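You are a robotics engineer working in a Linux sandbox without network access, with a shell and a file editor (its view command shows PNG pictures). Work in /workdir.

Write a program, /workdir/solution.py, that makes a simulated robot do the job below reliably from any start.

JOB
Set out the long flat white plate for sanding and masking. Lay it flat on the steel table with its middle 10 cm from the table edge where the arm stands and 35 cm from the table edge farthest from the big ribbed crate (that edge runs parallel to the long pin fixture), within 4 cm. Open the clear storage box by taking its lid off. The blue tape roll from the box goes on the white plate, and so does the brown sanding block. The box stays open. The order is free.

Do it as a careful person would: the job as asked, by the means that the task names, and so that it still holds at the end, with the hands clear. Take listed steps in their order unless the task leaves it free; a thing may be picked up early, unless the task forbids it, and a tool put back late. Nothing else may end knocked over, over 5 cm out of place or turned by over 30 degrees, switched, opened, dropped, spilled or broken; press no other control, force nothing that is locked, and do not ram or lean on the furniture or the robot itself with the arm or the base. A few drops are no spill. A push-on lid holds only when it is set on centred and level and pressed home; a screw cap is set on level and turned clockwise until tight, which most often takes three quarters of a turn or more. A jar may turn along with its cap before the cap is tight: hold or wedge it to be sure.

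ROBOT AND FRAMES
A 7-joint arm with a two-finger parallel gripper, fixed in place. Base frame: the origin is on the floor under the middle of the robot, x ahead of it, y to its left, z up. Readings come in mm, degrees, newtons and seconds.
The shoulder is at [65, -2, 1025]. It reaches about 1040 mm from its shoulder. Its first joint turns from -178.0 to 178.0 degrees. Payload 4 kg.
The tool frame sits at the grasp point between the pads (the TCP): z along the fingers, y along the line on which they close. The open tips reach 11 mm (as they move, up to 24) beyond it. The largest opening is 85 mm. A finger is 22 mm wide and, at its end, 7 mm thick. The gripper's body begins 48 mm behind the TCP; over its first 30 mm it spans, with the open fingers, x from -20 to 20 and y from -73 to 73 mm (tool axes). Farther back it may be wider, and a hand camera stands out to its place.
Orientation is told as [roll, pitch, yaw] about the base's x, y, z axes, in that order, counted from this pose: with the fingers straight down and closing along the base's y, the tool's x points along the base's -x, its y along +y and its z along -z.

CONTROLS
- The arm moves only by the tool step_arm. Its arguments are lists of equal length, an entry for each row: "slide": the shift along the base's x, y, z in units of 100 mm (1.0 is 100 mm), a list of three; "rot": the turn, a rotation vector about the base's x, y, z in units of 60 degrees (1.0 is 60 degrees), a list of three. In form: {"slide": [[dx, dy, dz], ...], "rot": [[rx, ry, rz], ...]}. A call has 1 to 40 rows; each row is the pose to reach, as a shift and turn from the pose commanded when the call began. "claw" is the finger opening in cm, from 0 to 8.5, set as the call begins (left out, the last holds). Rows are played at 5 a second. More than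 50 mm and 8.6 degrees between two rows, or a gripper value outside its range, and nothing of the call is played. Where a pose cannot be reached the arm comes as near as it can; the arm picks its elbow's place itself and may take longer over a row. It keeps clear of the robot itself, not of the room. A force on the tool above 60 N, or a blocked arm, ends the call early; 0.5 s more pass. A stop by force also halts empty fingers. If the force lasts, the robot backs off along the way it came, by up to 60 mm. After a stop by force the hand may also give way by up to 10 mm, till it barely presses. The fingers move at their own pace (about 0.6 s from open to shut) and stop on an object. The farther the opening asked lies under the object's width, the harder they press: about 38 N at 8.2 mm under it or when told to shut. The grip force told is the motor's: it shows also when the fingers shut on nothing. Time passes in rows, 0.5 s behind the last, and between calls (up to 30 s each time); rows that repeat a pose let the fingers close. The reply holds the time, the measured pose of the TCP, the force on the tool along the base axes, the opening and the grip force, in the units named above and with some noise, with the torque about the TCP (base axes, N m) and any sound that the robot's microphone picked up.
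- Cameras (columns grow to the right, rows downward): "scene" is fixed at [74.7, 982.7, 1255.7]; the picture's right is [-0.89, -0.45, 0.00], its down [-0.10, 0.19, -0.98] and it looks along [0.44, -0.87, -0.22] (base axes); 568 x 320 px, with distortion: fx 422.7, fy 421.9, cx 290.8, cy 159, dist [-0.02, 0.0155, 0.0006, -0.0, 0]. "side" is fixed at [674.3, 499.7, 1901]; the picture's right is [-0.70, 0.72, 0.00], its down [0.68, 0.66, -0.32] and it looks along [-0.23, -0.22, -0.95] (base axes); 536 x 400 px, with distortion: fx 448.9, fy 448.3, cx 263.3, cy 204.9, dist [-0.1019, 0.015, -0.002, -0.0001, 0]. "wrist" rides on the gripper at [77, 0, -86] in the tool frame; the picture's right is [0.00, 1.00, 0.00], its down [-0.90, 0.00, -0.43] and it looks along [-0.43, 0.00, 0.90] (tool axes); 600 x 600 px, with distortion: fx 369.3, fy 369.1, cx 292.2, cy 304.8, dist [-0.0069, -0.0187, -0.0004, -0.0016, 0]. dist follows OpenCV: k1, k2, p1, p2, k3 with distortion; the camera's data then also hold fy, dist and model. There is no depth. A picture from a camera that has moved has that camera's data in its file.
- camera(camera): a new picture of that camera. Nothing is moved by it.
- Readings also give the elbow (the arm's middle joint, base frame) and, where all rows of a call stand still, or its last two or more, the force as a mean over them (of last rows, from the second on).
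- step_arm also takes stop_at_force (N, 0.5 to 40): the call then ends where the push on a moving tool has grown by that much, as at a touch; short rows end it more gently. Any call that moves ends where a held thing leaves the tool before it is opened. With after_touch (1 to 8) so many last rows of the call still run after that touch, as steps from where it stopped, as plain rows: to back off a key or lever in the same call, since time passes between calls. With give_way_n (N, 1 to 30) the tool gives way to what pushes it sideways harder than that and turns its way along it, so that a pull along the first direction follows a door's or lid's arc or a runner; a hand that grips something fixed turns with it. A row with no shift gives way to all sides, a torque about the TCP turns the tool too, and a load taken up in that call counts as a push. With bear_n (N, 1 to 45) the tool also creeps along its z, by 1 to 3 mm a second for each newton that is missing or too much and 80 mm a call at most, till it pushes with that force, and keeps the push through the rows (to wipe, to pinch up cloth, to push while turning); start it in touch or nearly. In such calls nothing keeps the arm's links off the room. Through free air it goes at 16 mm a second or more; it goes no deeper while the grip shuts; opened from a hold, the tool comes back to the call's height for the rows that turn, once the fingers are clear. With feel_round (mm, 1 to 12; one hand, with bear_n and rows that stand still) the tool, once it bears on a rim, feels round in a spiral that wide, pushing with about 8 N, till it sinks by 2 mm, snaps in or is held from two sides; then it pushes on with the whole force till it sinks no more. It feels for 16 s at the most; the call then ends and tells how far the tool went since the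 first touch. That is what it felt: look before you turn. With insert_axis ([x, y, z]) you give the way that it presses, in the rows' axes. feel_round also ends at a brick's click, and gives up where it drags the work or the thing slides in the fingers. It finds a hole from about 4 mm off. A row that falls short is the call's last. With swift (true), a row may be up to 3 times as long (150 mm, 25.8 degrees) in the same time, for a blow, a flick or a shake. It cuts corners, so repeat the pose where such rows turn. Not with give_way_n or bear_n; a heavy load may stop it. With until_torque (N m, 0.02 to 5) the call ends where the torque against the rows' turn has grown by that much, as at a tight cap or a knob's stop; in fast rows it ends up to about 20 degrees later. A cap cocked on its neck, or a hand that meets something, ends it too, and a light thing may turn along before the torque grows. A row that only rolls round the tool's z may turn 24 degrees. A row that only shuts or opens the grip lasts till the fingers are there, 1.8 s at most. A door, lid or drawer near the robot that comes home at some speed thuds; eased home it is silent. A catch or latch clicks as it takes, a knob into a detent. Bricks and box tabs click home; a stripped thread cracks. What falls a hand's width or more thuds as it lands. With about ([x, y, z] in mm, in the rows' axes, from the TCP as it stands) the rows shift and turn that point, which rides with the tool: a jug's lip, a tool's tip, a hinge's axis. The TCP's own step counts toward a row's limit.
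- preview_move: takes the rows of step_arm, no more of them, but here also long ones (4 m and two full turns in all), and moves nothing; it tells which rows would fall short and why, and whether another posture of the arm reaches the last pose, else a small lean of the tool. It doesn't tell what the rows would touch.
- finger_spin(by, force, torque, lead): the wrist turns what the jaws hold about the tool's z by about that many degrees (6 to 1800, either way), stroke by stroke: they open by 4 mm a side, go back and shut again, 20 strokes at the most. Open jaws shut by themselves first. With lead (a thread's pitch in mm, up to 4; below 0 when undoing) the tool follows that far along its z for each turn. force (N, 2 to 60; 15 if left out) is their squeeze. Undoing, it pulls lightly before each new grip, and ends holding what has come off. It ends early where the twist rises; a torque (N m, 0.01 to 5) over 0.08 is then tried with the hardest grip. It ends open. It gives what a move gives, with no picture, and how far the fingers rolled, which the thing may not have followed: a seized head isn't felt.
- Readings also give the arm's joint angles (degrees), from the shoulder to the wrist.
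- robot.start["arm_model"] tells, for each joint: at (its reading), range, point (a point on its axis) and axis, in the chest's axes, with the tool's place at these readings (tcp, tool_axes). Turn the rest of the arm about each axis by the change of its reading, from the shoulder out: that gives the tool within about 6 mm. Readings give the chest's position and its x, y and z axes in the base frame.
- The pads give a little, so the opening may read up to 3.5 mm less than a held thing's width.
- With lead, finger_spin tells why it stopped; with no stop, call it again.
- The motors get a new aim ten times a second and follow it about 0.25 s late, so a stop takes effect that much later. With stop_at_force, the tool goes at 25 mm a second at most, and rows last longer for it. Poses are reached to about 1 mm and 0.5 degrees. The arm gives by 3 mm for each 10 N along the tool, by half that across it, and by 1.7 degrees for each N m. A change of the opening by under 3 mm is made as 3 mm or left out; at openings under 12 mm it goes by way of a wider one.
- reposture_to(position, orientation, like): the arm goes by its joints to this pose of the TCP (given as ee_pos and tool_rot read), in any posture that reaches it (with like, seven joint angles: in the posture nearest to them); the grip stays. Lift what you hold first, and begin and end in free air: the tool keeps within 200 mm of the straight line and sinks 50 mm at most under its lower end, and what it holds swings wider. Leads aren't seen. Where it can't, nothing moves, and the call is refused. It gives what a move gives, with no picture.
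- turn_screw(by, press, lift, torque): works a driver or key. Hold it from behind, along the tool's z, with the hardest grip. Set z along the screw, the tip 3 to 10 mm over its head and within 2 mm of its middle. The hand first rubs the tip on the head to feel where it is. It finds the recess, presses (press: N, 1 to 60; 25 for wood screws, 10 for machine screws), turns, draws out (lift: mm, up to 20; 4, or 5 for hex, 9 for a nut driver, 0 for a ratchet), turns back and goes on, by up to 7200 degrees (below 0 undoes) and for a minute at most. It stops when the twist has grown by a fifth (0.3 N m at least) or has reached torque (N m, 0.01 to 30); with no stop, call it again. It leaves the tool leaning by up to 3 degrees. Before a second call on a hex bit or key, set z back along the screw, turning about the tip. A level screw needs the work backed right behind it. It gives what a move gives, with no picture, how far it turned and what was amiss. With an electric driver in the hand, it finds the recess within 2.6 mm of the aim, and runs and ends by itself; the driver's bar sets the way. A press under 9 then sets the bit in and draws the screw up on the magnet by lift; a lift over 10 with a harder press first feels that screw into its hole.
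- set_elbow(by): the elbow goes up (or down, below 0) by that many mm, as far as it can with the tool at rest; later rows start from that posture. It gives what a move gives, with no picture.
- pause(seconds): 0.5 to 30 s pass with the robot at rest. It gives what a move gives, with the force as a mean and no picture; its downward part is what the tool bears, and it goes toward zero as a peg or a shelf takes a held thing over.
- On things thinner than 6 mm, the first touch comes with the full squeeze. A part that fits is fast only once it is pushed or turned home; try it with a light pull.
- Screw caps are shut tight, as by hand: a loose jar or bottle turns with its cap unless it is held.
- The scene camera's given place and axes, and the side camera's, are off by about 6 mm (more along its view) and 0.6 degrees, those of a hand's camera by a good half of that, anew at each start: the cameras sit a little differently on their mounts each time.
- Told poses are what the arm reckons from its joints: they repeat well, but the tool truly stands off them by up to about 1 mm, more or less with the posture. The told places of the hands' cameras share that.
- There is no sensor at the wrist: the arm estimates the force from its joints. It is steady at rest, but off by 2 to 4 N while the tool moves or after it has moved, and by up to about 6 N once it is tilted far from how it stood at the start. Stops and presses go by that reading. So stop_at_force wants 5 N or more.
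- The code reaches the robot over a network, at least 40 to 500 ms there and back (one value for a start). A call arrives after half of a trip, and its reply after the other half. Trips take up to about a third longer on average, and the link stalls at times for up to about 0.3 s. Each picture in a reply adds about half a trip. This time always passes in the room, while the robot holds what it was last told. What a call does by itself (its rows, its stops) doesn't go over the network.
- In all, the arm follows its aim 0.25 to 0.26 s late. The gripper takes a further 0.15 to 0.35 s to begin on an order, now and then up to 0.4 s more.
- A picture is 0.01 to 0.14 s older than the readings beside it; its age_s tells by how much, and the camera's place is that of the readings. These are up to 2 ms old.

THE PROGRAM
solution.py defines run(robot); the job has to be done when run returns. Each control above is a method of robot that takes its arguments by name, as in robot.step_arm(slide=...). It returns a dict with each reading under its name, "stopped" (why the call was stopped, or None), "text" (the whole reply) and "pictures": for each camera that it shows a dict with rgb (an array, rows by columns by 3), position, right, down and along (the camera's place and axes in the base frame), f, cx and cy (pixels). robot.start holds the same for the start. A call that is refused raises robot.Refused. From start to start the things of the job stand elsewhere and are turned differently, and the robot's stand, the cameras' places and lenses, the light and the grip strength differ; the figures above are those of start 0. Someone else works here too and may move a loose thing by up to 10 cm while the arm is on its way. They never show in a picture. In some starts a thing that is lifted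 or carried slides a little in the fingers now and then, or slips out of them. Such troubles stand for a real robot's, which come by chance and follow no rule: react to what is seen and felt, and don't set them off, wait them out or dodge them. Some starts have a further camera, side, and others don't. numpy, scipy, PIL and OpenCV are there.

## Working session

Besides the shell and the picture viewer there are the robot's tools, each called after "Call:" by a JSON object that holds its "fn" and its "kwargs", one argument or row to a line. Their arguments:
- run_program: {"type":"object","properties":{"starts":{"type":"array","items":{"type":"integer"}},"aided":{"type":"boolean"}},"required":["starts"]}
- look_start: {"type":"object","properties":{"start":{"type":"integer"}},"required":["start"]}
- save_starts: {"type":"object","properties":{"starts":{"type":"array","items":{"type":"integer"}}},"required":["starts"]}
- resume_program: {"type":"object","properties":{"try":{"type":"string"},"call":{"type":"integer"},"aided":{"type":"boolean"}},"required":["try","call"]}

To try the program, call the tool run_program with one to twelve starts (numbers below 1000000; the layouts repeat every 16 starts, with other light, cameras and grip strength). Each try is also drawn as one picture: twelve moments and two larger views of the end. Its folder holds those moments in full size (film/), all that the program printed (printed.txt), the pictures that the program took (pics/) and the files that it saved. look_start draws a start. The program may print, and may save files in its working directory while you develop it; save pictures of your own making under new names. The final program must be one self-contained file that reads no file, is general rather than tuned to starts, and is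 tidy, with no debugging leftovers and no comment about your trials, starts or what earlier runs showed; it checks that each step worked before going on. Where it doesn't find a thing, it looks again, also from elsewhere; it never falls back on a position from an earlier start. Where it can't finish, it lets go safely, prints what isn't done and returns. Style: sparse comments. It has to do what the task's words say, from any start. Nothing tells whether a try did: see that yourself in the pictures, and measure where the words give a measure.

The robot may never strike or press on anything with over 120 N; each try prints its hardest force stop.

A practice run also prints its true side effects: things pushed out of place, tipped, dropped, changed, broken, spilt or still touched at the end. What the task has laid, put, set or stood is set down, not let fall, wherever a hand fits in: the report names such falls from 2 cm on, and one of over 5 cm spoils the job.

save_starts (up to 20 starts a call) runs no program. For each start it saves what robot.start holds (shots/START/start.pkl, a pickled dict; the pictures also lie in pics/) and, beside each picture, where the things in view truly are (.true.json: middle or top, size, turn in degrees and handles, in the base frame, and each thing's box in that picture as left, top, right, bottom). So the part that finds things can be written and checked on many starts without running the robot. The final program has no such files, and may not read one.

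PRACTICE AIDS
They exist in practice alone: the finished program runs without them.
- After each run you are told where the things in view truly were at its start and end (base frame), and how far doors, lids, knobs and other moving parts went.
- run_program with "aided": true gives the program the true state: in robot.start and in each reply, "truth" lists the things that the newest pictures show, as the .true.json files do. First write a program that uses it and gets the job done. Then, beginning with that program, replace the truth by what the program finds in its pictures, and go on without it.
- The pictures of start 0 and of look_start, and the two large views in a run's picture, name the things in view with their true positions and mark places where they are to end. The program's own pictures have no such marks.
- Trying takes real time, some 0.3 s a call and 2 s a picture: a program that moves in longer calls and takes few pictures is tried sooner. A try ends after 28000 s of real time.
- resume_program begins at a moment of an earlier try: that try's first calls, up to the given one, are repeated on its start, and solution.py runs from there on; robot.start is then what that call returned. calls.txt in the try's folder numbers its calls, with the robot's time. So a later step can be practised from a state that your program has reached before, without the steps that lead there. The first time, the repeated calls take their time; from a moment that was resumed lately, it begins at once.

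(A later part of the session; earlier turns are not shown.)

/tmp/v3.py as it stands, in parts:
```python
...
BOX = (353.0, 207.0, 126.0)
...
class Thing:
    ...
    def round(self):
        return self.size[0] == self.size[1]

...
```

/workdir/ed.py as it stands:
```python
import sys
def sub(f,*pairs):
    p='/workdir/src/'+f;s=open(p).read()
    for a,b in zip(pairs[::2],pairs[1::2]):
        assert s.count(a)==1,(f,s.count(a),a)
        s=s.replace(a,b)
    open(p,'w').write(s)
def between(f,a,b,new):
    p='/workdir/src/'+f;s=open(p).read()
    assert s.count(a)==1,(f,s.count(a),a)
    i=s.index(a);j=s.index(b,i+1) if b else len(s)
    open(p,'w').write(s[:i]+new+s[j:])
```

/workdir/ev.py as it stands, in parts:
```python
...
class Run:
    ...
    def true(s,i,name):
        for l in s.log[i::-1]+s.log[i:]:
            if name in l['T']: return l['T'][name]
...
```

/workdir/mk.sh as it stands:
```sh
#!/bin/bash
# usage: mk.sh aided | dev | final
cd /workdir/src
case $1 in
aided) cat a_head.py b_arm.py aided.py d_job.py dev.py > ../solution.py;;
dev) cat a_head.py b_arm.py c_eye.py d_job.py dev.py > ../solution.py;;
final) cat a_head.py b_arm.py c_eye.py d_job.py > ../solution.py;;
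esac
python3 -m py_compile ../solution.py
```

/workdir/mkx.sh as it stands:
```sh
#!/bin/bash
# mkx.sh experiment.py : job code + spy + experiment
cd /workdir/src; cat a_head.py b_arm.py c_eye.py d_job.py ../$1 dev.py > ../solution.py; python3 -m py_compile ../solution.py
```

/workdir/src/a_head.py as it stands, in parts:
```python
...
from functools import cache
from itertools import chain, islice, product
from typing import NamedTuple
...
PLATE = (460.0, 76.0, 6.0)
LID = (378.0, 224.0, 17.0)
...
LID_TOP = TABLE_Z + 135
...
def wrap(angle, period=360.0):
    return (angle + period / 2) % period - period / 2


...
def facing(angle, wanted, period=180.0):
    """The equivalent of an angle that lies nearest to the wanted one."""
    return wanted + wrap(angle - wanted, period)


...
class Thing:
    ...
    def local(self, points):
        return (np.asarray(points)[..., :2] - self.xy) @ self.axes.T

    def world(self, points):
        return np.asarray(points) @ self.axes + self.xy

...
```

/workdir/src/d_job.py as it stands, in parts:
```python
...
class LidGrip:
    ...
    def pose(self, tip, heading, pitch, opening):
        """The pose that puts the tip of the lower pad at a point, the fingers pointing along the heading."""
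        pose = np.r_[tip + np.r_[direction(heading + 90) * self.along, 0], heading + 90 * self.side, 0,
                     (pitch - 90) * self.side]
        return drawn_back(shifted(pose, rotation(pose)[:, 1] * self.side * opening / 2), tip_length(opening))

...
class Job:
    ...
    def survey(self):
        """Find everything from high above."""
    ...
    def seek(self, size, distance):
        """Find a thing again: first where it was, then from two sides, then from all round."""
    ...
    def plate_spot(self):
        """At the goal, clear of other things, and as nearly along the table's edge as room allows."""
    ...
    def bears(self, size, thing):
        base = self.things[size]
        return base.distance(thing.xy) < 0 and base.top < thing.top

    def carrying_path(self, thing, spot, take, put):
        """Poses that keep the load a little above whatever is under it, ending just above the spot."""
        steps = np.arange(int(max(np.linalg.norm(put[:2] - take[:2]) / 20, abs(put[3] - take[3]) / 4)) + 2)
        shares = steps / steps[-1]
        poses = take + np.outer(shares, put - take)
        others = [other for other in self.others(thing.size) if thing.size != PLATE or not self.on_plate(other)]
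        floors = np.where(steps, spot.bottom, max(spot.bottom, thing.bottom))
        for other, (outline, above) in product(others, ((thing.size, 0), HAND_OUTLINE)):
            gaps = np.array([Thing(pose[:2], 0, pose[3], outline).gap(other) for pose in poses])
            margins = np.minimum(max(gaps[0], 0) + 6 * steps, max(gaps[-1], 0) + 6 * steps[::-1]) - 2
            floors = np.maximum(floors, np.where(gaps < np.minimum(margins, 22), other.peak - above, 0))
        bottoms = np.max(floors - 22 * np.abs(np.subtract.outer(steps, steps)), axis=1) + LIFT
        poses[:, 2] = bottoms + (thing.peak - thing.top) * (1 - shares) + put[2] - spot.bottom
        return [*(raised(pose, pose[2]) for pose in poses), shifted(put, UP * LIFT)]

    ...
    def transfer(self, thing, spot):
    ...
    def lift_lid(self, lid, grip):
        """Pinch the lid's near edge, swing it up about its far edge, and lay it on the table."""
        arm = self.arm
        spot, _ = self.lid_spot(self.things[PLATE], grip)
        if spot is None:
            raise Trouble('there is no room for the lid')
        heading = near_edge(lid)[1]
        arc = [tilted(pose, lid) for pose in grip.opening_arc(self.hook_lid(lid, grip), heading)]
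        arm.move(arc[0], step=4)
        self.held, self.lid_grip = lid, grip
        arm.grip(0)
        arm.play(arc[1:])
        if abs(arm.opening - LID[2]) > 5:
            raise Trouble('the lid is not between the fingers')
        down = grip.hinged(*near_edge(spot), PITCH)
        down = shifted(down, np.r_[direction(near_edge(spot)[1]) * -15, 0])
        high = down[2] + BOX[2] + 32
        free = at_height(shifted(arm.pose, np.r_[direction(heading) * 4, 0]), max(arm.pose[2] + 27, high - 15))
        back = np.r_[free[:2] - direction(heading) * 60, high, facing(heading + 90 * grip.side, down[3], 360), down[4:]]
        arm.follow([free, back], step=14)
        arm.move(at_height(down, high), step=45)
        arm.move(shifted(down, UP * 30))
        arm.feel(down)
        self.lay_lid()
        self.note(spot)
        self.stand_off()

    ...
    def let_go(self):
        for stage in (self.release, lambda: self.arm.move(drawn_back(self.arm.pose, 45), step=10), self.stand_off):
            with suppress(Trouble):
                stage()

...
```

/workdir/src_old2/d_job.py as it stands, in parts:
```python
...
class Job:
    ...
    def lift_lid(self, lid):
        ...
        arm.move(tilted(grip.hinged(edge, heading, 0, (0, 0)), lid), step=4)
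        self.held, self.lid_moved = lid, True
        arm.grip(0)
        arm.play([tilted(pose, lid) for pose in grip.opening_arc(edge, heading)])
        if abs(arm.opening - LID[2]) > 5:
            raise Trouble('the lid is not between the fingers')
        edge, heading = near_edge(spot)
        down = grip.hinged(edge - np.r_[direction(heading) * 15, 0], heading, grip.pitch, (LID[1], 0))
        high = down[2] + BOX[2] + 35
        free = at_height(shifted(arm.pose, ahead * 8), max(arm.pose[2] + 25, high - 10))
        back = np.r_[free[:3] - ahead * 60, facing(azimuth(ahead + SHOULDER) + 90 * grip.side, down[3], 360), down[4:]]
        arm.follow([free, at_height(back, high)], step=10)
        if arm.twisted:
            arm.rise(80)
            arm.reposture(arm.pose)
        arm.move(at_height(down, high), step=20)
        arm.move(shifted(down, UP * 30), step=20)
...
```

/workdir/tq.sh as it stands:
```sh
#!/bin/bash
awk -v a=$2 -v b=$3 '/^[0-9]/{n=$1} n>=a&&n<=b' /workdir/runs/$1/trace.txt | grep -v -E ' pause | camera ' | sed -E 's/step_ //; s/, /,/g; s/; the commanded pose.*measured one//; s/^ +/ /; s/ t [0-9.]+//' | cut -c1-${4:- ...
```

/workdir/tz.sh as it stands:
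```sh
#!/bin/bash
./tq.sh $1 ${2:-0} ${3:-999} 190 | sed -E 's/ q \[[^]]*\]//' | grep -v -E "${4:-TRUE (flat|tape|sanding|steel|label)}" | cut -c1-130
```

Call:
{"fn": "run_program", "kwargs": {
  "starts": [70000,81121,92242,103363,214484,325605,436726,547847,658968,769097,870202,981323]
}}

```text
start 70000: the program ran to its end; ended at 243 s after 122 calls; force stops 0; side effects: none; picture: runs/046_start70000/film.png
truly, at the start (base frame, mm): flat white plate middle [620.0, 206.0, 1038.0], turned 180.0 degrees; bare table strip top [370.0, 245.0, 900.0], turned 180.0 degrees; clear storage box middle [642.0, 211.0, 963.0], turned -174.0 degrees; tape roll middle [651.0, 319.0, 990.0], turned 180.0 degrees; sanding block middle [360.0, 226.0, 933.0], turned 180.0 degrees; steel parts dish middle [360.0, 226.0, 921.0], turned 180.0 degrees; storage box lid middle [642.0, 211.0, 1026.0], turned -174.0 degrees; label roll middle [676.0, 130.0, 960.0], turned -174.0 degrees; sealed pack of bushes middle [642.0, 211.0, 947.0], turned -174.0 degrees
truly, at the end (base frame, mm): flat white plate middle [342.0, 496.0, 903.0], turned -115.0 degrees; clear storage box middle [643.0, 211.0, 963.0], turned -174.0 degrees; tape roll middle [367.0, 548.0, 918.0], turned -176.0 degrees; sanding block middle [310.0, 427.0, 921.0], turned -115.0 degrees; steel parts dish middle [360.0, 226.0, 921.0], turned 180.0 degrees; sealed pack of bushes middle [631.0, 318.0, 941.0], turned -174.0 degrees; sealed pack of bushes middle [643.0, 211.0, 947.0], turned -174.0 degrees
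Done.

start 81121: the program ran to its end; ended at 258 s after 122 calls; force stops 0; side effects: none; picture: runs/046_start81121/film.png
truly, at the start (base frame, mm): flat white plate middle [620.0, 232.0, 1038.0], turned 180.0 degrees; bare table strip top [370.0, 295.0, 900.0], turned 180.0 degrees; clear storage box middle [642.0, 237.0, 963.0], turned -174.0 degrees; tape roll middle [651.0, 345.0, 990.0], turned 180.0 degrees; sanding block middle [360.0, 252.0, 933.0], turned 180.0 degrees; steel parts dish middle [360.0, 252.0, 921.0], turned 180.0 degrees; storage box lid middle [642.0, 237.0, 1026.0], turned -174.0 degrees; label roll middle [676.0, 156.0, 960.0], turned -174.0 degrees
truly, at the end (base frame, mm): flat white plate middle [342.0, 546.0, 903.0], turned -60.0 degrees; bare table strip top [370.0, 295.0, 900.0], turned 180.0 degrees; clear storage box middle [643.0, 237.0, 963.0], turned -174.0 degrees; tape roll middle [313.0, 595.0, 918.0], turned -174.0 degrees; sanding block middle [379.0, 480.0, 921.0], turned -60.0 degrees; steel parts dish middle [360.0, 252.0, 921.0], turned 180.0 degrees; sealed pack of bushes middle [631.0, 344.0, 941.0], turned -174.0 degrees; storage box lid middle [566.0, 652.0, 908.0], turned -170.0 degrees; sealed pack of bushes middle [643.0, 237.0, 947.0], turned -174.0 degrees
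Done.

start 92242: the program ran to its end; ended at 265 s after 122 calls; force stops 0; side effects: none; picture: runs/046_start92242/film.png
truly, at the start (base frame, mm): flat white plate middle [620.0, 282.0, 1038.0], turned 180.0 degrees; bare table strip top [370.0, 295.0, 900.0], turned 180.0 degrees; clear storage box middle [642.0, 287.0, 963.0], turned -174.0 degrees; tape roll middle [651.0, 395.0, 990.0], turned 180.0 degrees; sanding block middle [360.0, 302.0, 933.0], turned 180.0 degrees; steel parts dish middle [360.0, 302.0, 921.0], turned 180.0 degrees; storage box lid middle [642.0, 287.0, 1026.0], turned -174.0 degrees; label roll middle [676.0, 206.0, 960.0], turned -174.0 degrees; sealed pack of bushes middle [642.0, 287.0, 947.0], turned -174.0 degrees
truly, at the end (base frame, mm): flat white plate middle [341.0, 554.0, 903.0], turned -54.0 degrees; bare table strip top [370.0, 295.0, 900.0], turned 180.0 degrees; clear storage box middle [642.0, 287.0, 963.0], turned -174.0 degrees; tape roll middle [307.0, 601.0, 918.0], turned -170.0 degrees; sanding block middle [384.0, 494.0, 921.0], turned -55.0 degrees; steel parts dish middle [360.0, 302.0, 921.0], turned -180.0 degrees; sealed pack of bushes middle [631.0, 394.0, 941.0], turned -174.0 degrees; storage box lid middle [518.0, 695.0, 908.0], turned -160.0 degrees; sealed pack of bushes middle [643.0, 287.0, 947.0], turned -174.0 degrees; label roll middle [676.0, 206.0, 961.0], turned -174.0 degrees
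Done.

start 103363: the program ran to its end; ended at 267 s after 122 calls; force stops 0; side effects: none; picture: runs/046_start103363/film.png
truly, at the start (base frame, mm): flat white plate middle [664.0, 180.0, 1038.0], turned 180.0 degrees; bare table strip top [370.0, 345.0, 900.0], turned 180.0 degrees; clear storage box middle [686.0, 185.0, 963.0], turned -174.0 degrees; tape roll middle [695.0, 293.0, 990.0], turned 180.0 degrees; sanding block middle [404.0, 200.0, 933.0], turned 180.0 degrees; steel parts dish middle [404.0, 200.0, 921.0], turned 180.0 degrees; storage box lid middle [686.0, 185.0, 1026.0], turned -174.0 degrees; sealed pack of bushes middle [675.0, 292.0, 941.0], turned -174.0 degrees; sealed pack of bushes middle [686.0, 185.0, 947.0], turned -174.0 degrees; label roll middle [720.0, 104.0, 960.0], turned -174.0 degrees
truly, at the end (base frame, mm): flat white plate middle [343.0, 600.0, 903.0], turned -90.0 degrees; bare table strip top [370.0, 345.0, 900.0], turned 180.0 degrees; clear storage box middle [686.0, 185.0, 963.0], turned -174.0 degrees; tape roll middle [344.0, 659.0, 918.0], turned -171.0 degrees; sanding block middle [345.0, 525.0, 921.0], turned -90.0 degrees; steel parts dish middle [404.0, 200.0, 921.0], turned 180.0 degrees; storage box lid middle [609.0, 614.0, 908.0], turned -170.0 degrees; sealed pack of bushes middle [675.0, 292.0, 941.0], turned -174.0 degrees
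Done.

start 214484: the program ran to its end; ended at 286 s after 122 calls; force stops 0; side effects: none; picture: runs/046_start214484/film.png
truly, at the start (base frame, mm): flat white plate middle [620.0, 55.0, 1038.0], turned -180.0 degrees; bare table strip top [370.0, 295.0, 900.0], turned 180.0 degrees; clear storage box middle [642.0, 60.0, 963.0], turned -174.0 degrees; tape roll middle [651.0, 169.0, 990.0], turned -180.0 degrees; sanding block middle [360.0, 75.0, 933.0], turned -180.0 degrees; storage box lid middle [642.0, 60.0, 1026.0], turned -174.0 degrees; steel parts dish middle [360.0, 75.0, 921.0], turned -180.0 degrees; sealed pack of bushes middle [630.0, 167.0, 941.0], turned -174.0 degrees; sealed pack of bushes middle [642.0, 60.0, 947.0], turned -174.0 degrees; label roll middle [676.0, -21.0, 960.0], turned -174.0 degrees
truly, at the end (base frame, mm): flat white plate middle [343.0, 549.0, 903.0], turned -90.0 degrees; bare table strip top [370.0, 295.0, 900.0], turned 180.0 degrees; clear storage box middle [643.0, 60.0, 963.0], turned -174.0 degrees; tape roll middle [344.0, 606.0, 918.0], turned -172.0 degrees; sanding block middle [344.0, 474.0, 921.0], turned -90.0 degrees; storage box lid middle [660.0, 502.0, 908.0], turned -180.0 degrees; steel parts dish middle [360.0, 75.0, 921.0], turned 180.0 degrees; sealed pack of bushes middle [631.0, 167.0, 941.0], turned -174.0 degrees
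Done.

start 325605: the program ran to its end; ended at 276 s after 122 calls; force stops 0; side effects: none; picture: runs/046_start325605/film.png
truly, at the start (base frame, mm): flat white plate middle [638.0, 130.0, 1038.0], turned 180.0 degrees; bare table strip top [420.0, 295.0, 900.0], turned 180.0 degrees; clear storage box middle [660.0, 135.0, 963.0], turned -174.0 degrees; tape roll middle [669.0, 243.0, 990.0], turned 180.0 degrees; sanding block middle [378.0, 150.0, 933.0], turned 180.0 degrees; steel parts dish middle [378.0, 150.0, 921.0], turned 180.0 degrees
truly, at the end (base frame, mm): flat white plate middle [393.0, 552.0, 903.0], turned -90.0 degrees; bare table strip top [420.0, 295.0, 900.0], turned 180.0 degrees; clear storage box middle [661.0, 135.0, 963.0], turned -174.0 degrees; tape roll middle [395.0, 609.0, 918.0], turned -176.0 degrees; sanding block middle [395.0, 475.0, 921.0], turned -90.0 degrees; steel parts dish middle [378.0, 150.0, 921.0], turned 180.0 degrees; storage box lid middle [657.0, 574.0, 908.0], turned -170.0 degrees; sealed pack of bushes middle [649.0, 241.0, 941.0], turned -174.0 degrees
Done.

start 436726: the program ran to its end; ended at 338 s after 169 calls; force stops 0; side effects: none; picture: runs/046_start436726/film.png
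truly, at the start (base frame, mm): flat white plate middle [620.0, 120.0, 1038.0], turned 180.0 degrees; bare table strip top [370.0, 245.0, 900.0], turned 180.0 degrees; clear storage box middle [642.0, 125.0, 963.0], turned -174.0 degrees; tape roll middle [651.0, 233.0, 990.0], turned 180.0 degrees; sanding block middle [360.0, 140.0, 933.0], turned 180.0 degrees; steel parts dish middle [360.0, 140.0, 921.0], turned 180.0 degrees; storage box lid middle [642.0, 125.0, 1026.0], turned -174.0 degrees; sealed pack of bushes middle [642.0, 125.0, 947.0], turned -174.0 degrees; sealed pack of bushes middle [631.0, 232.0, 941.0], turned -174.0 degrees; label roll middle [676.0, 44.0, 960.0], turned -174.0 degrees
truly, at the end (base frame, mm): flat white plate middle [343.0, 501.0, 903.0], turned -90.0 degrees; bare table strip top [370.0, 245.0, 900.0], turned 180.0 degrees; clear storage box middle [643.0, 125.0, 963.0], turned -174.0 degrees; tape roll middle [344.0, 557.0, 918.0], turned 180.0 degrees; sanding block middle [343.0, 426.0, 921.0], turned -90.0 degrees; steel parts dish middle [359.0, 138.0, 921.0], turned 179.0 degrees; sealed pack of bushes middle [631.0, 231.0, 941.0], turned -174.0 degrees; storage box lid middle [641.0, 570.0, 908.0], turned 179.0 degrees; sealed pack of bushes middle [643.0, 125.0, 947.0], turned -174.0 degrees
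Interrupted: stopped in row 13: the held thing left the tool; the commanded pose is now the measured one
Interrupted: stopped in row 20: the held thing left the tool; the commanded pose is now the measured one
Done.

start 547847: the program ran to its end; ended at 276 s after 128 calls; force stops 0; side effects: none; picture: runs/046_start547847/film.png
truly, at the start (base frame, mm): flat white plate middle [567.0, 180.0, 1038.0], turned 180.0 degrees; bare table strip top [370.0, 345.0, 900.0], turned 180.0 degrees; clear storage box middle [589.0, 185.0, 963.0], turned -174.0 degrees; tape roll middle [598.0, 293.0, 990.0], turned 180.0 degrees; sanding block middle [307.0, 200.0, 933.0], turned 180.0 degrees; steel parts dish middle [307.0, 200.0, 921.0], turned 180.0 degrees; storage box lid middle [589.0, 185.0, 1026.0], turned -174.0 degrees; sealed pack of bushes middle [589.0, 185.0, 947.0], turned -174.0 degrees; label roll middle [623.0, 104.0, 960.0], turned -174.0 degrees; sealed pack of bushes middle [578.0, 292.0, 941.0], turned -174.0 degrees
truly, at the end (base frame, mm): flat white plate middle [341.0, 602.0, 903.0], turned -90.0 degrees; bare table strip top [370.0, 345.0, 900.0], turned 180.0 degrees; clear storage box middle [590.0, 185.0, 963.0], turned -174.0 degrees; tape roll middle [339.0, 661.0, 918.0], turned -170.0 degrees; sanding block middle [341.0, 528.0, 921.0], turned -90.0 degrees; steel parts dish middle [307.0, 200.0, 921.0], turned 180.0 degrees
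Done.

start 658968: the program ran to its end; ended at 261 s after 122 calls; force stops 0; side effects: none; picture: runs/046_start658968/film.png
truly, at the start (base frame, mm): flat white plate middle [670.0, 61.0, 1038.0], turned 180.0 degrees; bare table strip top [420.0, 295.0, 900.0], turned 180.0 degrees; clear storage box middle [692.0, 66.0, 963.0], turned -174.0 degrees; tape roll middle [701.0, 174.0, 990.0], turned 180.0 degrees; sanding block middle [410.0, 81.0, 933.0], turned 180.0 degrees; steel parts dish middle [410.0, 81.0, 921.0], turned 180.0 degrees; storage box lid middle [692.0, 66.0, 1026.0], turned -174.0 degrees; sealed pack of bushes middle [692.0, 66.0, 947.0], turned -174.0 degrees; label roll middle [726.0, -15.0, 960.0], turned -174.0 degrees
truly, at the end (base frame, mm): flat white plate middle [391.0, 549.0, 903.0], turned -90.0 degrees; bare table strip top [420.0, 295.0, 900.0], turned 180.0 degrees; clear storage box middle [694.0, 65.0, 963.0], turned -174.0 degrees; tape roll middle [390.0, 607.0, 918.0], turned -174.0 degrees; sanding block middle [391.0, 474.0, 921.0], turned -90.0 degrees; storage box lid middle [704.0, 508.0, 908.0], turned 180.0 degrees; steel parts dish middle [410.0, 81.0, 921.0], turned 180.0 degrees; sealed pack of bushes middle [682.0, 172.0, 941.0], turned -174.0 degrees
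Done.

start 769097: the program ran to its end; ended at 258 s after 122 calls; force stops 0; side effects: none; picture: runs/046_start769097/film.png
truly, at the start (base frame, mm): flat white plate middle [620.0, 255.0, 1038.0], turned 180.0 degrees; bare table strip top [370.0, 345.0, 900.0], turned 180.0 degrees; clear storage box middle [642.0, 260.0, 963.0], turned -174.0 degrees; tape roll middle [651.0, 368.0, 990.0], turned 180.0 degrees; sanding block middle [360.0, 275.0, 933.0], turned 180.0 degrees; steel parts dish middle [360.0, 275.0, 921.0], turned 180.0 degrees; storage box lid middle [642.0, 260.0, 1026.0], turned -174.0 degrees; sealed pack of bushes middle [642.0, 260.0, 947.0], turned -174.0 degrees
truly, at the end (base frame, mm): flat white plate middle [342.0, 597.0, 903.0], turned -90.0 degrees; bare table strip top [370.0, 345.0, 900.0], turned 180.0 degrees; clear storage box middle [632.0, 254.0, 963.0], turned -173.0 degrees; tape roll middle [343.0, 653.0, 918.0], turned -171.0 degrees; sanding block middle [342.0, 520.0, 921.0], turned -91.0 degrees; steel parts dish middle [360.0, 275.0, 921.0], turned 180.0 degrees; sealed pack of bushes middle [619.0, 360.0, 941.0], turned -173.0 degrees; storage box lid middle [586.0, 689.0, 908.0], turned -161.0 degrees; sealed pack of bushes middle [632.0, 254.0, 947.0], turned -173.0 degrees
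Done.

start 870202: the program ran to its end; ended at 294 s after 128 calls; force stops 0; side effects: none; picture: runs/046_start870202/film.png
truly, at the start (base frame, mm): flat white plate middle [738.0, 130.0, 1038.0], turned 180.0 degrees; bare table strip top [420.0, 295.0, 900.0], turned 180.0 degrees; clear storage box middle [760.0, 135.0, 963.0], turned -174.0 degrees; tape roll middle [769.0, 243.0, 990.0], turned 180.0 degrees; sanding block middle [478.0, 150.0, 933.0], turned 180.0 degrees; steel parts dish middle [478.0, 150.0, 921.0], turned 180.0 degrees; storage box lid middle [760.0, 135.0, 1026.0], turned -174.0 degrees
truly, at the end (base frame, mm): flat white plate middle [392.0, 555.0, 903.0], turned -90.0 degrees; bare table strip top [420.0, 295.0, 900.0], turned 180.0 degrees; clear storage box middle [761.0, 135.0, 963.0], turned -174.0 degrees; tape roll middle [392.0, 615.0, 918.0], turned -174.0 degrees; sanding block middle [393.0, 482.0, 921.0], turned -90.0 degrees; storage box lid middle [648.0, 562.0, 908.0], turned 180.0 degrees
Done.

start 981323: the program ran to its end; ended at 286 s after 141 calls; force stops 0; side effects: none; picture: runs/046_start981323/film.png
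truly, at the start (base frame, mm): flat white plate middle [671.0, 80.0, 1038.0], turned 180.0 degrees; bare table strip top [370.0, 245.0, 900.0], turned 180.0 degrees; clear storage box middle [693.0, 85.0, 963.0], turned -174.0 degrees; tape roll middle [702.0, 193.0, 990.0], turned 180.0 degrees; sanding block middle [411.0, 100.0, 933.0], turned 180.0 degrees; steel parts dish middle [411.0, 100.0, 921.0], turned 180.0 degrees
truly, at the end (base frame, mm): flat white plate middle [342.0, 499.0, 903.0], turned -90.0 degrees; bare table strip top [370.0, 245.0, 900.0], turned 180.0 degrees; clear storage box middle [696.0, 84.0, 963.0], turned -173.0 degrees; tape roll middle [343.0, 558.0, 918.0], turned -173.0 degrees; sanding block middle [342.0, 425.0, 921.0], turned -90.0 degrees; steel parts dish middle [411.0, 100.0, 921.0], turned 180.0 degrees; storage box lid middle [625.0, 519.0, 908.0], turned 180.0 degrees
Interrupted: stopped in row 1: the held thing left the tool; the commanded pose is now the measured one
Done.
```

```bash
cd /workdir && cat > exp.py <<'E'
def run(robot):
    job = Job(robot); arm = job.arm
    print(arm.pose.round(1), arm.opening, arm.reading['force'])
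    r = robot.camera(camera='scene')
    for t in robot.start.get('truth', []) + r['truth']:
        if 'box' in t['name']: print(t['name'], t['centre'], t['yaw'], t['tilt'])
E
./mkx.sh exp.py; sed -n 46,62p runs/046_start769097/calls.txt | tr '\n' ';'; grep -E 'lift_lid' runs/044_start2/trace.txt | cut -c1-60
```

```text
46 109.6 s step_arm;47 112.9 s step_arm;48 114.5 s step_arm;49 115.6 s step_arm;50 117.3 s step_arm;51 124.0 s step_arm;52 126.5 s step_arm;53 129.7 s step_arm;54 131.8 s step_arm;55 134.1 s step_arm;56 135.8 s step_arm;57 140.6 s step_arm;58 142.5 s step_arm;59 145.2 s step_arm;60 146.5 s step_arm;61 148.6 s step_arm;62 150.5 s step_arm;49 lift_lid:1048 step_ 2 t 113.4 [531.7, 276.0, 1035.7] [54,
50 lift_lid:1050 step_ 3 t 115.2 [531.2, 275.9, 1035.9] [54,
51 lift_lid:1051 step_ 30 t 121.9 [570.0, 280.0, 1158.9] [54
52 lift_lid:1059 step_ 9 t 124.4 [513.7, 274.1, 1202.9] [54,
53 lift_lid:1060 step_ 11 t 127.3 [459.8, 673.6, 1202.9] [54
54 lift_lid:1061 step_ 7 t 129.4 [462.2, 673.9, 1075.6] [54,
55 lift_lid:1062 step_ 8 t 131.7 [460.3, 673.7, 1046.9] [55,
```

Call:
{"fn": "resume_program", "kwargs": {
  "try": "046_start769097",
  "call": 51,
  "aided": true
}}

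```text
start 769097: the program ran to its end; ended at 124 s after 1 calls; force stops 0; side effects: clear box/cap is still touched; picture: runs/047_start769097/film.png
truly, at the start (base frame, mm): flat white plate middle [620.0, 255.0, 1038.0], turned 180.0 degrees; bare table strip top [370.0, 345.0, 900.0], turned 180.0 degrees; clear storage box middle [642.0, 260.0, 963.0], turned -174.0 degrees; tape roll middle [651.0, 368.0, 990.0], turned 180.0 degrees; sanding block middle [360.0, 275.0, 933.0], turned 180.0 degrees; steel parts dish middle [360.0, 275.0, 921.0], turned 180.0 degrees; storage box lid middle [642.0, 260.0, 1026.0], turned -174.0 degrees; sealed pack of bushes middle [642.0, 260.0, 947.0], turned -174.0 degrees
truly, at the end (base frame, mm): flat white plate middle [342.0, 597.0, 903.0], turned -90.0 degrees; bare table strip top [370.0, 345.0, 900.0], turned 180.0 degrees; clear storage box middle [643.0, 260.0, 963.0], turned -174.0 degrees; tape roll middle [651.0, 368.0, 990.0], turned -180.0 degrees; sanding block middle [360.0, 275.0, 933.0], turned 180.0 degrees; storage box lid middle [665.0, 261.0, 1088.0], turned -174.0 degrees; sealed pack of bushes middle [643.0, 260.0, 947.0], turned -174.0 degrees; label roll middle [677.0, 179.0, 961.0], turned -174.0 degrees; sealed pack of bushes middle [631.0, 367.0, 941.0], turned -174.0 degrees; steel parts dish middle [360.0, 275.0, 921.0], turned 180.0 degrees
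[ 5.7070e+02  2.4970e+02  1.1595e+03  9.6300e+01  2.0000e-01 -5.3700e+01] 16.7 [-0.4, 2.2, -2.3]
clear storage box [643.0, 260.0, 963.0] -174.0 0
storage box lid [665.0, 261.0, 1088.0] -174.0 37
clear storage box [643.0, 260.0, 963.0] -174.0 0
storage box lid [665.0, 261.0, 1088.0] -174.0 37
```

Call:
{"fn": "resume_program", "kwargs": {
  "try": "046_start769097",
  "call": 52,
  "aided": true
}}

```text
start 769097: the program ran to its end; ended at 127 s after 1 calls; force stops 0; side effects: clear box/cap is still touched; picture: runs/048_start769097/film.png
truly, at the start (base frame, mm): flat white plate middle [620.0, 255.0, 1038.0], turned 180.0 degrees; bare table strip top [370.0, 345.0, 900.0], turned 180.0 degrees; clear storage box middle [642.0, 260.0, 963.0], turned -174.0 degrees; tape roll middle [651.0, 368.0, 990.0], turned 180.0 degrees; sanding block middle [360.0, 275.0, 933.0], turned 180.0 degrees; steel parts dish middle [360.0, 275.0, 921.0], turned 180.0 degrees; storage box lid middle [642.0, 260.0, 1026.0], turned -174.0 degrees; sealed pack of bushes middle [642.0, 260.0, 947.0], turned -174.0 degrees
truly, at the end (base frame, mm): flat white plate middle [342.0, 597.0, 903.0], turned -90.0 degrees; bare table strip top [370.0, 345.0, 900.0], turned 180.0 degrees; clear storage box middle [632.0, 254.0, 963.0], turned -173.0 degrees; tape roll middle [639.0, 362.0, 990.0], turned -179.0 degrees; sanding block middle [360.0, 275.0, 933.0], turned 180.0 degrees; storage box lid middle [606.0, 252.0, 1128.0], turned -176.0 degrees; sealed pack of bushes middle [632.0, 254.0, 947.0], turned -173.0 degrees; label roll middle [669.0, 173.0, 961.0], turned -173.0 degrees; sealed pack of bushes middle [619.0, 360.0, 941.0],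 turned -173.0 degrees; steel parts dish middle [360.0, 275.0, 921.0], turned 180.0 degrees
[ 5.1410e+02  2.4350e+02  1.2042e+03  9.5700e+01  3.0000e-01 -5.3600e+01] 16.7 [-0.2, 1.9, -1.2]
clear storage box [632.0, 254.0, 963.0] -173.0 0
storage box lid [606.0, 252.0, 1128.0] -176.0 40
clear storage box [632.0, 254.0, 963.0] -173.0 0
storage box lid [606.0, 252.0, 1128.0] -176.0 40
```

Call:
{"fn": "resume_program", "kwargs": {
  "try": "046_start769097",
  "call": 53,
  "aided": true
}}

```text
start 769097: the program ran to its end; ended at 130 s after 1 calls; force stops 0; side effects: clear box/cap is still touched; picture: runs/049_start769097/film.png
truly, at the start (base frame, mm): flat white plate middle [620.0, 255.0, 1038.0], turned 180.0 degrees; bare table strip top [370.0, 345.0, 900.0], turned 180.0 degrees; clear storage box middle [642.0, 260.0, 963.0], turned -174.0 degrees; tape roll middle [651.0, 368.0, 990.0], turned 180.0 degrees; sanding block middle [360.0, 275.0, 933.0], turned 180.0 degrees; steel parts dish middle [360.0, 275.0, 921.0], turned 180.0 degrees; storage box lid middle [642.0, 260.0, 1026.0], turned -174.0 degrees; sealed pack of bushes middle [642.0, 260.0, 947.0], turned -174.0 degrees
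truly, at the end (base frame, mm): flat white plate middle [342.0, 597.0, 903.0], turned -90.0 degrees; bare table strip top [370.0, 345.0, 900.0], turned 180.0 degrees; clear storage box middle [632.0, 254.0, 963.0], turned -173.0 degrees; tape roll middle [639.0, 362.0, 990.0], turned -179.0 degrees; sanding block middle [360.0, 275.0, 933.0], turned 180.0 degrees; storage box lid middle [583.0, 686.0, 1126.0], turned -162.0 degrees; sealed pack of bushes middle [619.0, 360.0, 941.0], turned -173.0 degrees
[ 4.9980e+02  6.5790e+02  1.2022e+03  1.1040e+02 -5.0000e-01 -5.4300e+01] 16.7 [-0.5, 1.1, -2.5]
clear storage box [632.0, 254.0, 963.0] -173.0 0
storage box lid [583.0, 686.0, 1126.0] -162.0 41
clear storage box [632.0, 254.0, 963.0] -173.0 0
storage box lid [583.0, 686.0, 1126.0] -162.0 41
```

```bash
cd /workdir && python3 - <<'E'
from ed import *
sub('d_job.py','max(arm.pose[2] + 27, high - 15))','max(arm.pose[2] + 39, high - 15))','high = down[2] + BOX[2] + 32','high = down[2] + BOX[2] + 35')
E
./mk.sh dev
```

```text
(no output)
```

Call:
{"fn": "run_program", "kwargs": {
  "starts": [769097,870202],
  "aided": true
}}

```text
start 769097: the program ran to its end; ended at 310 s after 128 calls; force stops 0; side effects: white plate on the floor; white plate was dropped, not set down; picture: runs/050_start769097/film.png
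truly, at the start (base frame, mm): flat white plate middle [620.0, 255.0, 1038.0], turned 180.0 degrees; bare table strip top [370.0, 345.0, 900.0], turned 180.0 degrees; clear storage box middle [642.0, 260.0, 963.0], turned -174.0 degrees; tape roll middle [651.0, 368.0, 990.0], turned 180.0 degrees; sanding block middle [360.0, 275.0, 933.0], turned 180.0 degrees; steel parts dish middle [360.0, 275.0, 921.0], turned 180.0 degrees; storage box lid middle [642.0, 260.0, 1026.0], turned -174.0 degrees; sealed pack of bushes middle [642.0, 260.0, 947.0], turned -174.0 degrees
truly, at the end (base frame, mm): flat white plate middle [-320.0, 306.0, 3.0], turned 8.0 degrees; bare table strip top [370.0, 345.0, 900.0], turned 180.0 degrees; clear storage box middle [642.0, 260.0, 963.0], turned -174.0 degrees; tape roll middle [651.0, 368.0, 990.0], turned 180.0 degrees; sanding block middle [360.0, 275.0, 934.0], turned -180.0 degrees; storage box lid middle [643.0, 260.0, 1026.0], turned -174.0 degrees; sealed pack of bushes middle [642.0, 260.0, 947.0], turned -174.0 degrees; steel parts dish middle [360.0, 275.0, 921.0], turned -180.0 degrees; label roll middle [676.0, 179.0, 961.0], turned -174.0 degrees; sealed pack of bushes middle [631.0, 367.0, 941.0], turned -174.0 degrees
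Interrupted: stopped in row 9: the held thing left the tool; the commanded pose is now the measured one
Interrupted: the hand cannot get at the plate in the box
Interrupted: the hand cannot get at the plate in the box
Interrupted: the hand cannot get at the plate in the box
Interrupted: the hand cannot get at the plate in the box
Interrupted: the hand cannot get at the plate in the box
Interrupted: the hand cannot get at the plate in the box
Interrupted: the hand cannot get at the plate in the box
Not done: laying the plate out; taking the lid off; putting the tape roll on the plate; putting the sanding block on the plate

start 870202: the program ran to its end; ended at 263 s after 122 calls; force stops 0; side effects: none; picture: runs/050_start870202/film.png
truly, at the start (base frame, mm): flat white plate middle [738.0, 130.0, 1038.0], turned 180.0 degrees; bare table strip top [420.0, 295.0, 900.0], turned 180.0 degrees; clear storage box middle [760.0, 135.0, 963.0], turned -174.0 degrees; tape roll middle [769.0, 243.0, 990.0], turned 180.0 degrees; sanding block middle [478.0, 150.0, 933.0], turned 180.0 degrees; steel parts dish middle [478.0, 150.0, 921.0], turned 180.0 degrees; storage box lid middle [760.0, 135.0, 1026.0], turned -174.0 degrees
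truly, at the end (base frame, mm): flat white plate middle [393.0, 555.0, 903.0], turned -90.0 degrees; bare table strip top [420.0, 295.0, 900.0], turned 180.0 degrees; clear storage box middle [762.0, 135.0, 963.0], turned -174.0 degrees; tape roll middle [393.0, 614.0, 918.0], turned -174.0 degrees; sanding block middle [395.0, 481.0, 921.0], turned -90.0 degrees; storage box lid middle [648.0, 564.0, 908.0], turned 180.0 degrees; steel parts dish middle [478.0, 150.0, 921.0], turned 180.0 degrees
Done.
```

```bash
cd /workdir && for s in 769097 870202; do ./tz.sh 050_start$s 51 55 'TRUE (flat|tape|sanding|steel|label)'; done
```

```text
 FIND plate 1 None 6.4s
53 seek:810 3 [528.5,139.0,1255.5] [0,18,-164] F [-1.2,0.1,-0.2] w 84.9  
51 lift_lid:1052 30 [690.4,128.9,1158.4] [53,0,-84] F [0.3,4.1,0.6] w 16.8  [('heard','pop')]
 TRUE clear storage box (762.0,135.0,963.0) -174.0 0
 TRUE storage box lid (785.0,137.0,1087.0) -174.0 37
52 lift_lid:1060 10 [634.5,124.0,1204.7] [54,0,-84] F [2.0,1.9,0.4] w 16.8  
 TRUE storage box lid (729.0,132.0,1133.0) -175.0 37
53 lift_lid:1061 12 [555.7,564.6,1204.5] [54,0,-90] F [0.4,2.1,1.6] w 16.8  
 TRUE storage box lid (650.0,565.0,1132.0) -179.0 38
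54 lift_lid:1062 7 [556.8,564.7,1074.3] [54,0,-90] F [0.7,3.3,2.5] w 16.8  
 TRUE storage box lid (651.0,564.0,1002.0) 180.0 38
55 lift_lid:1063 8 [556.2,564.5,1045.1] [55,0,-90] F [1.1,2.1,4.4] w 16.8  
 TRUE storage box lid (651.0,563.0,974.0) 180.0 37
```

```bash
cd /workdir && ./tz.sh 050_start769097 28 70 'TRUE (steel|label|tape)' | cut -c1-150
```

```text
28 transfer:989 3 [619.3,252.9,1050.3] [0,6,-179] F [-2.0,-3.2,2.4] w 76.3  
 TRUE flat white plate (620.0,253.0,1038.0) 180.0 0
29 transfer:992 2 [618.4,254.6,1064.3] [0,6,-179] F [-1.1,-0.5,-6.9] w 76.3  
 TRUE flat white plate (619.0,255.0,1052.0) 180.0 0
30 transfer:994 1 [618.6,254.3,1070.4] [0,6,-179] F [-0.8,-0.3,-6.7] w 76.3  
 TRUE flat white plate (619.0,254.0,1058.0) 180.0 0
31 transfer:995 21 [493.6,409.2,1073.0] [0,6,-139] F [0.7,-0.9,0.9] w 0.0 stopped in row 9: the held thing left the tool 
 TRUE flat white plate (228.0,403.0,901.0) -162.0 9
32 release:1176 3 [493.8,409.1,1072.6] [0,6,-139] F [0.7,-0.5,1.0] w 0.0  [('heard','thud,thud')]
 TRUE flat white plate (-320.0,306.0,3.0) 8.0 180
33 <lambda>:1186 7 [490.0,405.9,1117.4] [0,6,-139] F [-0.6,0.2,-2.1] w 0.0  
34 stand_off:1165 3 [453.3,371.9,1210.5] [0,6,-139] F [-0.2,0.5,-0.4] w 0.0  
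35 stand_off:1166 3 [453.4,371.8,1210.1] [0,6,-139] F [0.0,0.4,-0.6] w 84.9  
36 stand_off:1167 repos 0 [408.7,330.0,1300.0] [0,24,-137] F [-0.3,-0.1,-0.2] w 84.9  
37 seek:804 2 [455.2,371.6,1265.7] [0,18,-137] F [-0.5,-0.1,0.5] w 85.2  
 FIND plate 1 None 7.4s
40 seek:810 3 [489.9,306.7,1322.0] [0,22,-144] F [0.8,0.0,-0.3] w 84.9  
43 seek:810 6 [390.9,411.5,1321.5] [0,22,-129] F [0.8,-0.9,0.6] w 84.9  
 FIND plate 3 545,228,971 a98 s12 b-100 q0.69 err 868,-77,969 tilt -79 BAD 11.1s
46 <lambda>:1186 7 [383.9,402.3,1348.6] [0,22,-129] F [-0.5,0.2,-0.5] w 84.9  [('out of reach,approached as far as the arm can','r
47 stand_off:1165 2 [358.2,370.4,1349.7] [0,22,-129] F [-0.1,0.5,0.4] w 85.2  
48 stand_off:1166 3 [358.4,370.6,1349.3] [0,22,-129] F [0.0,0.5,0.2] w 84.9  
49 stand_off:1167 repos 0 [360.8,373.7,1300.1] [0,24,-129] F [0.1,-0.3,0.5] w 84.9  
50 seek:804 9 [497.9,205.5,1195.4] [0,18,-154] F [-0.8,0.6,-0.6] w 84.9  
 FIND plate 1 None 6.4s
53 seek:810 3 [528.5,139.0,1255.5] [0,18,-164] F [-1.2,0.1,-0.2] w 84.9  
56 seek:810 6 [465.1,272.6,1256.0] [0,18,-146] F [0.2,-1.0,0.3] w 84.9  
 FIND plate 3 542,237,942 a98 s18 b-95 q0.58 err 864,-69,940 tilt -84 BAD 11.0s
59 <lambda>:1186 7 [453.6,264.3,1298.6] [0,18,-146] F [-0.3,-0.8,0.8] w 84.9  
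60 stand_off:1165 1 [453.9,264.6,1298.7] [0,18,-146] F [-0.4,-0.8,0.7] w 84.9  
61 stand_off:1166 3 [453.8,264.6,1298.8] [0,18,-146] F [-0.3,-0.9,0.7] w 84.9  
62 stand_off:1167 repos 0 [457.6,267.8,1300.9] [0,24,-146] F [-1.5,-0.1,0.9] w 85.2  
63 seek:804 6 [494.9,213.5,1165.9] [0,18,-154] F [0.0,0.2,0.6] w 84.9  
 FIND plate 1 None 6.0s
66 seek:810 3 [526.4,146.7,1226.7] [0,18,-163] F [-0.4,1.5,-1.0] w 84.9  
69 seek:810 6 [460.6,280.1,1227.7] [0,18,-145] F [0.6,-1.4,0.7] w 84.9  
```

View /workdir/runs/050_start769097/film.png

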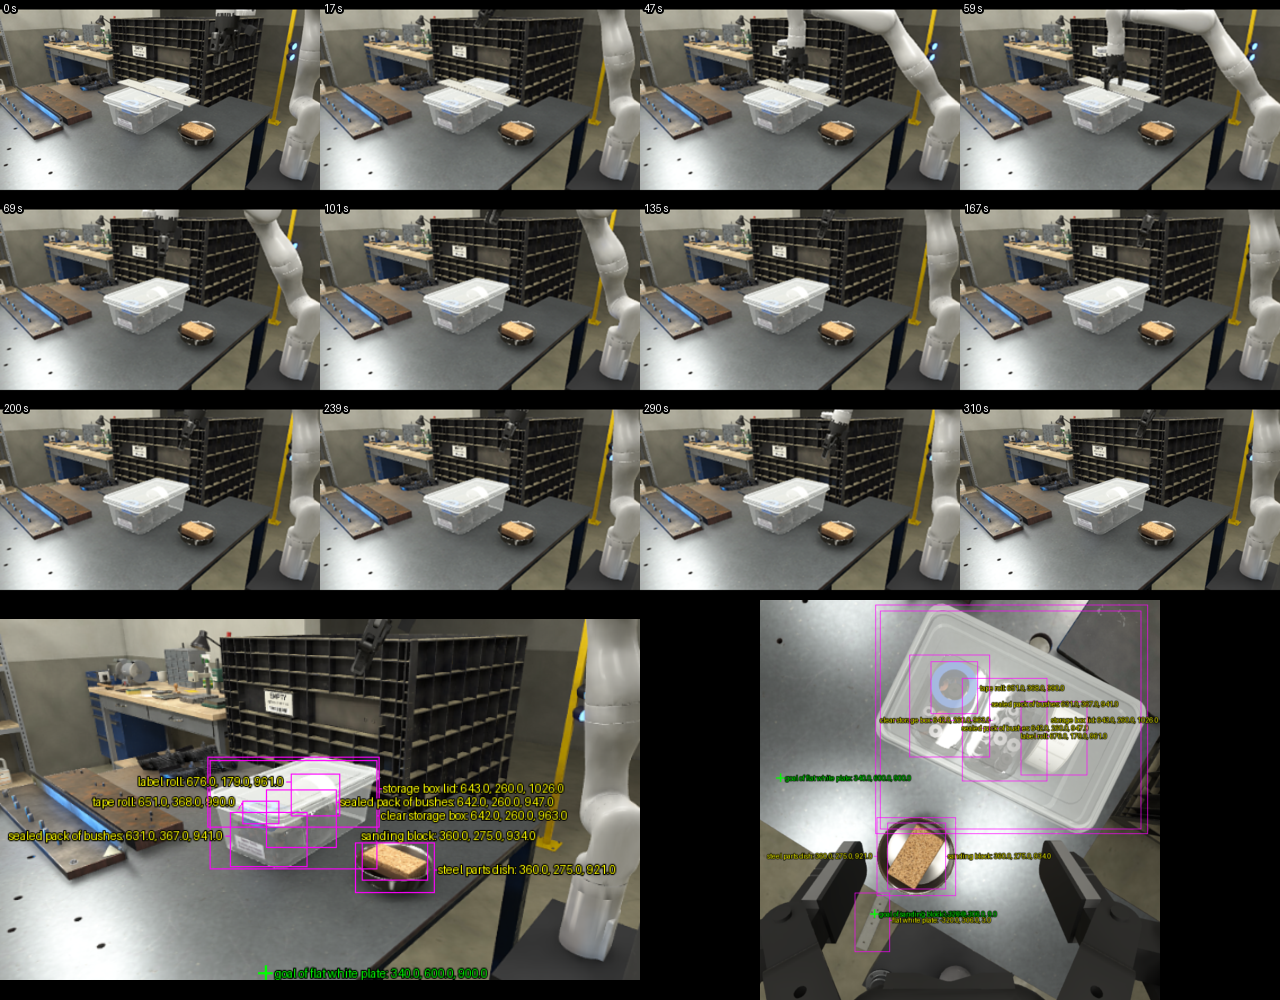

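```bash
cd /workdir && cp -r src src_old5 && cat > e13.py <<'E'
from ed import *
sub('a_head.py','from itertools import chain, islice, product','from itertools import chain, islice, pairwise, product')
sub('d_job.py','''    def carrying_path(self, thing, spot, take, put):
        """Poses that keep the load a little above whatever is under it, ending just above the spot."""
        steps = np.arange(int(max(np.linalg.norm(put[:2] - take[:2]) / 20, abs(put[3] - take[3]) / 4)) + 2)
        shares = steps / steps[-1]
        poses = take + np.outer(shares, put - take)
''','''    def over_corner(self, take, put):
        """The pose square to the lid's corner, from which both halves of the plate leave the lid together."""
        lid = self.things[LID]
        signs = np.sign(lid.local(put))
        heading = facing(lid.angle - 45 * signs.prod(), (take[3] + put[3]) / 2)
        return np.r_[lid.world(signs * (np.divide(LID[:2], 2) - 8)), take[2], heading, take[4:]]

    def carrying_path(self, thing, spot, take, put):
        """Poses that keep the load a little above whatever is under it, ending just above the spot."""
        by_corner = thing.size == PLATE and self.bears(LID, thing)
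        poses = take[None]
        for goal in [self.over_corner(take, put)] * by_corner + [put]:
            way = goal - poses[-1]
            count = int(max(np.linalg.norm(way[:2]) / 20, abs(way[3]) / 4)) + 2
            poses = np.vstack([poses, np.linspace(poses[-1], goal, count)[1:]])
        steps = np.arange(len(poses))
        shares = steps / steps[-1]
''')
sub('a_head.py','islice, pairwise, product','islice, product')
E
python3 e13.py && cat > exp.py <<'E'
MODE, DISTS = 'new', range(120, 300, 15)
def run(robot):
    job = Job(robot); arm = job.arm
    if MODE == 'old': job.over_corner = lambda take, put: take
    job.survey()
    home = replace(job.things[PLATE].level, top=LID_TOP + 6); spot = job.plate_spot()
    def back():
        keep = job.over_corner
        for _ in range(4):
            try:
                plate = job.seek(PLATE, 330)
                if np.linalg.norm(plate.centre - home.centre) < 14 and abs(wrap(plate.angle - home.angle, 180)) < 6: return plate
                job.over_corner = lambda take, put: take
                job.transfer(plate, home)
            except Trouble as t:
                print('   trouble', str(t)[:40]); job.let_go()
            finally: job.over_corner = keep
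    for d in DISTS:
        plate = back()
        if not plate: return print('lost')
        robot.drops[PLATE] = [PLATE, d + 21]
        try: job.transfer(plate, spot); why = 'no drop'
        except Trouble as t: why = '' if 'EMU' in str(t) else str(t)[:30]
        robot.drops.pop(PLATE, None)
        at = arm.pose.round(); job.let_go()
        robot.camera(camera='scene'); robot.camera(camera='wrist')
        t = robot.true['flat white plate']
        print(d, 'hand', *at[:4].astype(int), 'plate', *np.array(t['centre'], int), int(t['yaw']) % 180, 'tilt', t['tilt'], why)
E
./mkx.sh exp.py; grep -n "s.drops" src/dev.py | head -3; awk 'length>120' src/[abcd]_*.py
```

```text
18:        s.drops = {size: [size, s.rng.uniform(lo, hi)] for size, lo, hi in _DROP or []}
19:        if _DROP: print('drops', {NAMES[k]: round(v[1]) for k, v in s.drops.items()}, file=s.f)
32:                cut = None; s.drop = job and job.held and s.drops.get(job.held.size)
```

Call:
{"fn": "run_program", "kwargs": {
  "starts": [329,327],
  "aided": true
}}

```text
start 329: the program ran to its end; ended at 59 s after 30 calls; force stops 0; side effects: white plate is still touched; picture: runs/051_start329/film.png
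truly, at the start (base frame, mm): flat white plate middle [620.0, 255.0, 1038.0], turned 180.0 degrees; bare table strip top [370.0, 345.0, 900.0], turned 180.0 degrees; clear storage box middle [642.0, 260.0, 963.0], turned -174.0 degrees; tape roll middle [651.0, 368.0, 990.0], turned 180.0 degrees; sanding block middle [360.0, 275.0, 933.0], turned 180.0 degrees; steel parts dish middle [360.0, 275.0, 921.0], turned 180.0 degrees
truly, at the end (base frame, mm): flat white plate middle [619.0, 255.0, 1051.0], turned 180.0 degrees; bare table strip top [370.0, 345.0, 900.0], turned 180.0 degrees; clear storage box middle [642.0, 260.0, 963.0], turned -174.0 degrees; tape roll middle [651.0, 368.0, 990.0], turned 180.0 degrees; sanding block middle [360.0, 275.0, 933.0], turned 180.0 degrees; storage box lid middle [642.0, 260.0, 1026.0], turned -174.0 degrees; sealed pack of bushes middle [642.0, 260.0, 947.0], turned -174.0 degrees; label roll middle [676.0, 179.0, 960.0], turned -174.0 degrees; sealed pack of bushes middle [631.0, 367.0, 941.0], turned -174.0 degrees; steel parts dish middle [360.0, 275.0, 921.0], turned 180.0 degrees; hard rubber pad middle [997.0, 117.0, 905.0], turned 178.0 degrees
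CRASH TypeError: can't multiply sequence by non-int of type 'numpy.bool' [('transfer', 1005), ('carrying_path', 949)]

start 327: the program ran to its end; ended at 74 s after 30 calls; force stops 0; side effects: white plate is still touched; picture: runs/051_start327/film.png
truly, at the start (base frame, mm): flat white plate middle [567.0, 180.0, 1038.0], turned 180.0 degrees; bare table strip top [370.0, 345.0, 900.0], turned 180.0 degrees; clear storage box middle [589.0, 185.0, 963.0], turned -174.0 degrees; tape roll middle [598.0, 293.0, 990.0], turned 180.0 degrees; sanding block middle [307.0, 200.0, 933.0], turned 180.0 degrees; storage box lid middle [589.0, 185.0, 1026.0], turned -174.0 degrees; label roll middle [623.0, 104.0, 960.0], turned -174.0 degrees; steel parts dish middle [307.0, 200.0, 921.0], turned 180.0 degrees; sealed pack of bushes middle [589.0, 185.0, 947.0], turned -174.0 degrees
truly, at the end (base frame, mm): flat white plate middle [567.0, 180.0, 1052.0], turned 180.0 degrees; bare table strip top [370.0, 345.0, 900.0], turned 180.0 degrees; clear storage box middle [589.0, 185.0, 963.0], turned -174.0 degrees; tape roll middle [598.0, 293.0, 990.0], turned 180.0 degrees; sanding block middle [307.0, 200.0, 933.0], turned 180.0 degrees; storage box lid middle [589.0, 185.0, 1026.0], turned -174.0 degrees; sealed pack of bushes middle [589.0, 185.0, 947.0], turned -174.0 degrees; label roll middle [623.0, 104.0, 960.0], turned -174.0 degrees; sealed pack of bushes middle [578.0, 292.0, 941.0], turned -174.0 degrees; steel parts dish middle [307.0, 200.0, 921.0], turned 180.0 degrees
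CRASH TypeError: can't multiply sequence by non-int of type 'numpy.bool' [('transfer', 1005), ('carrying_path', 949)]
```

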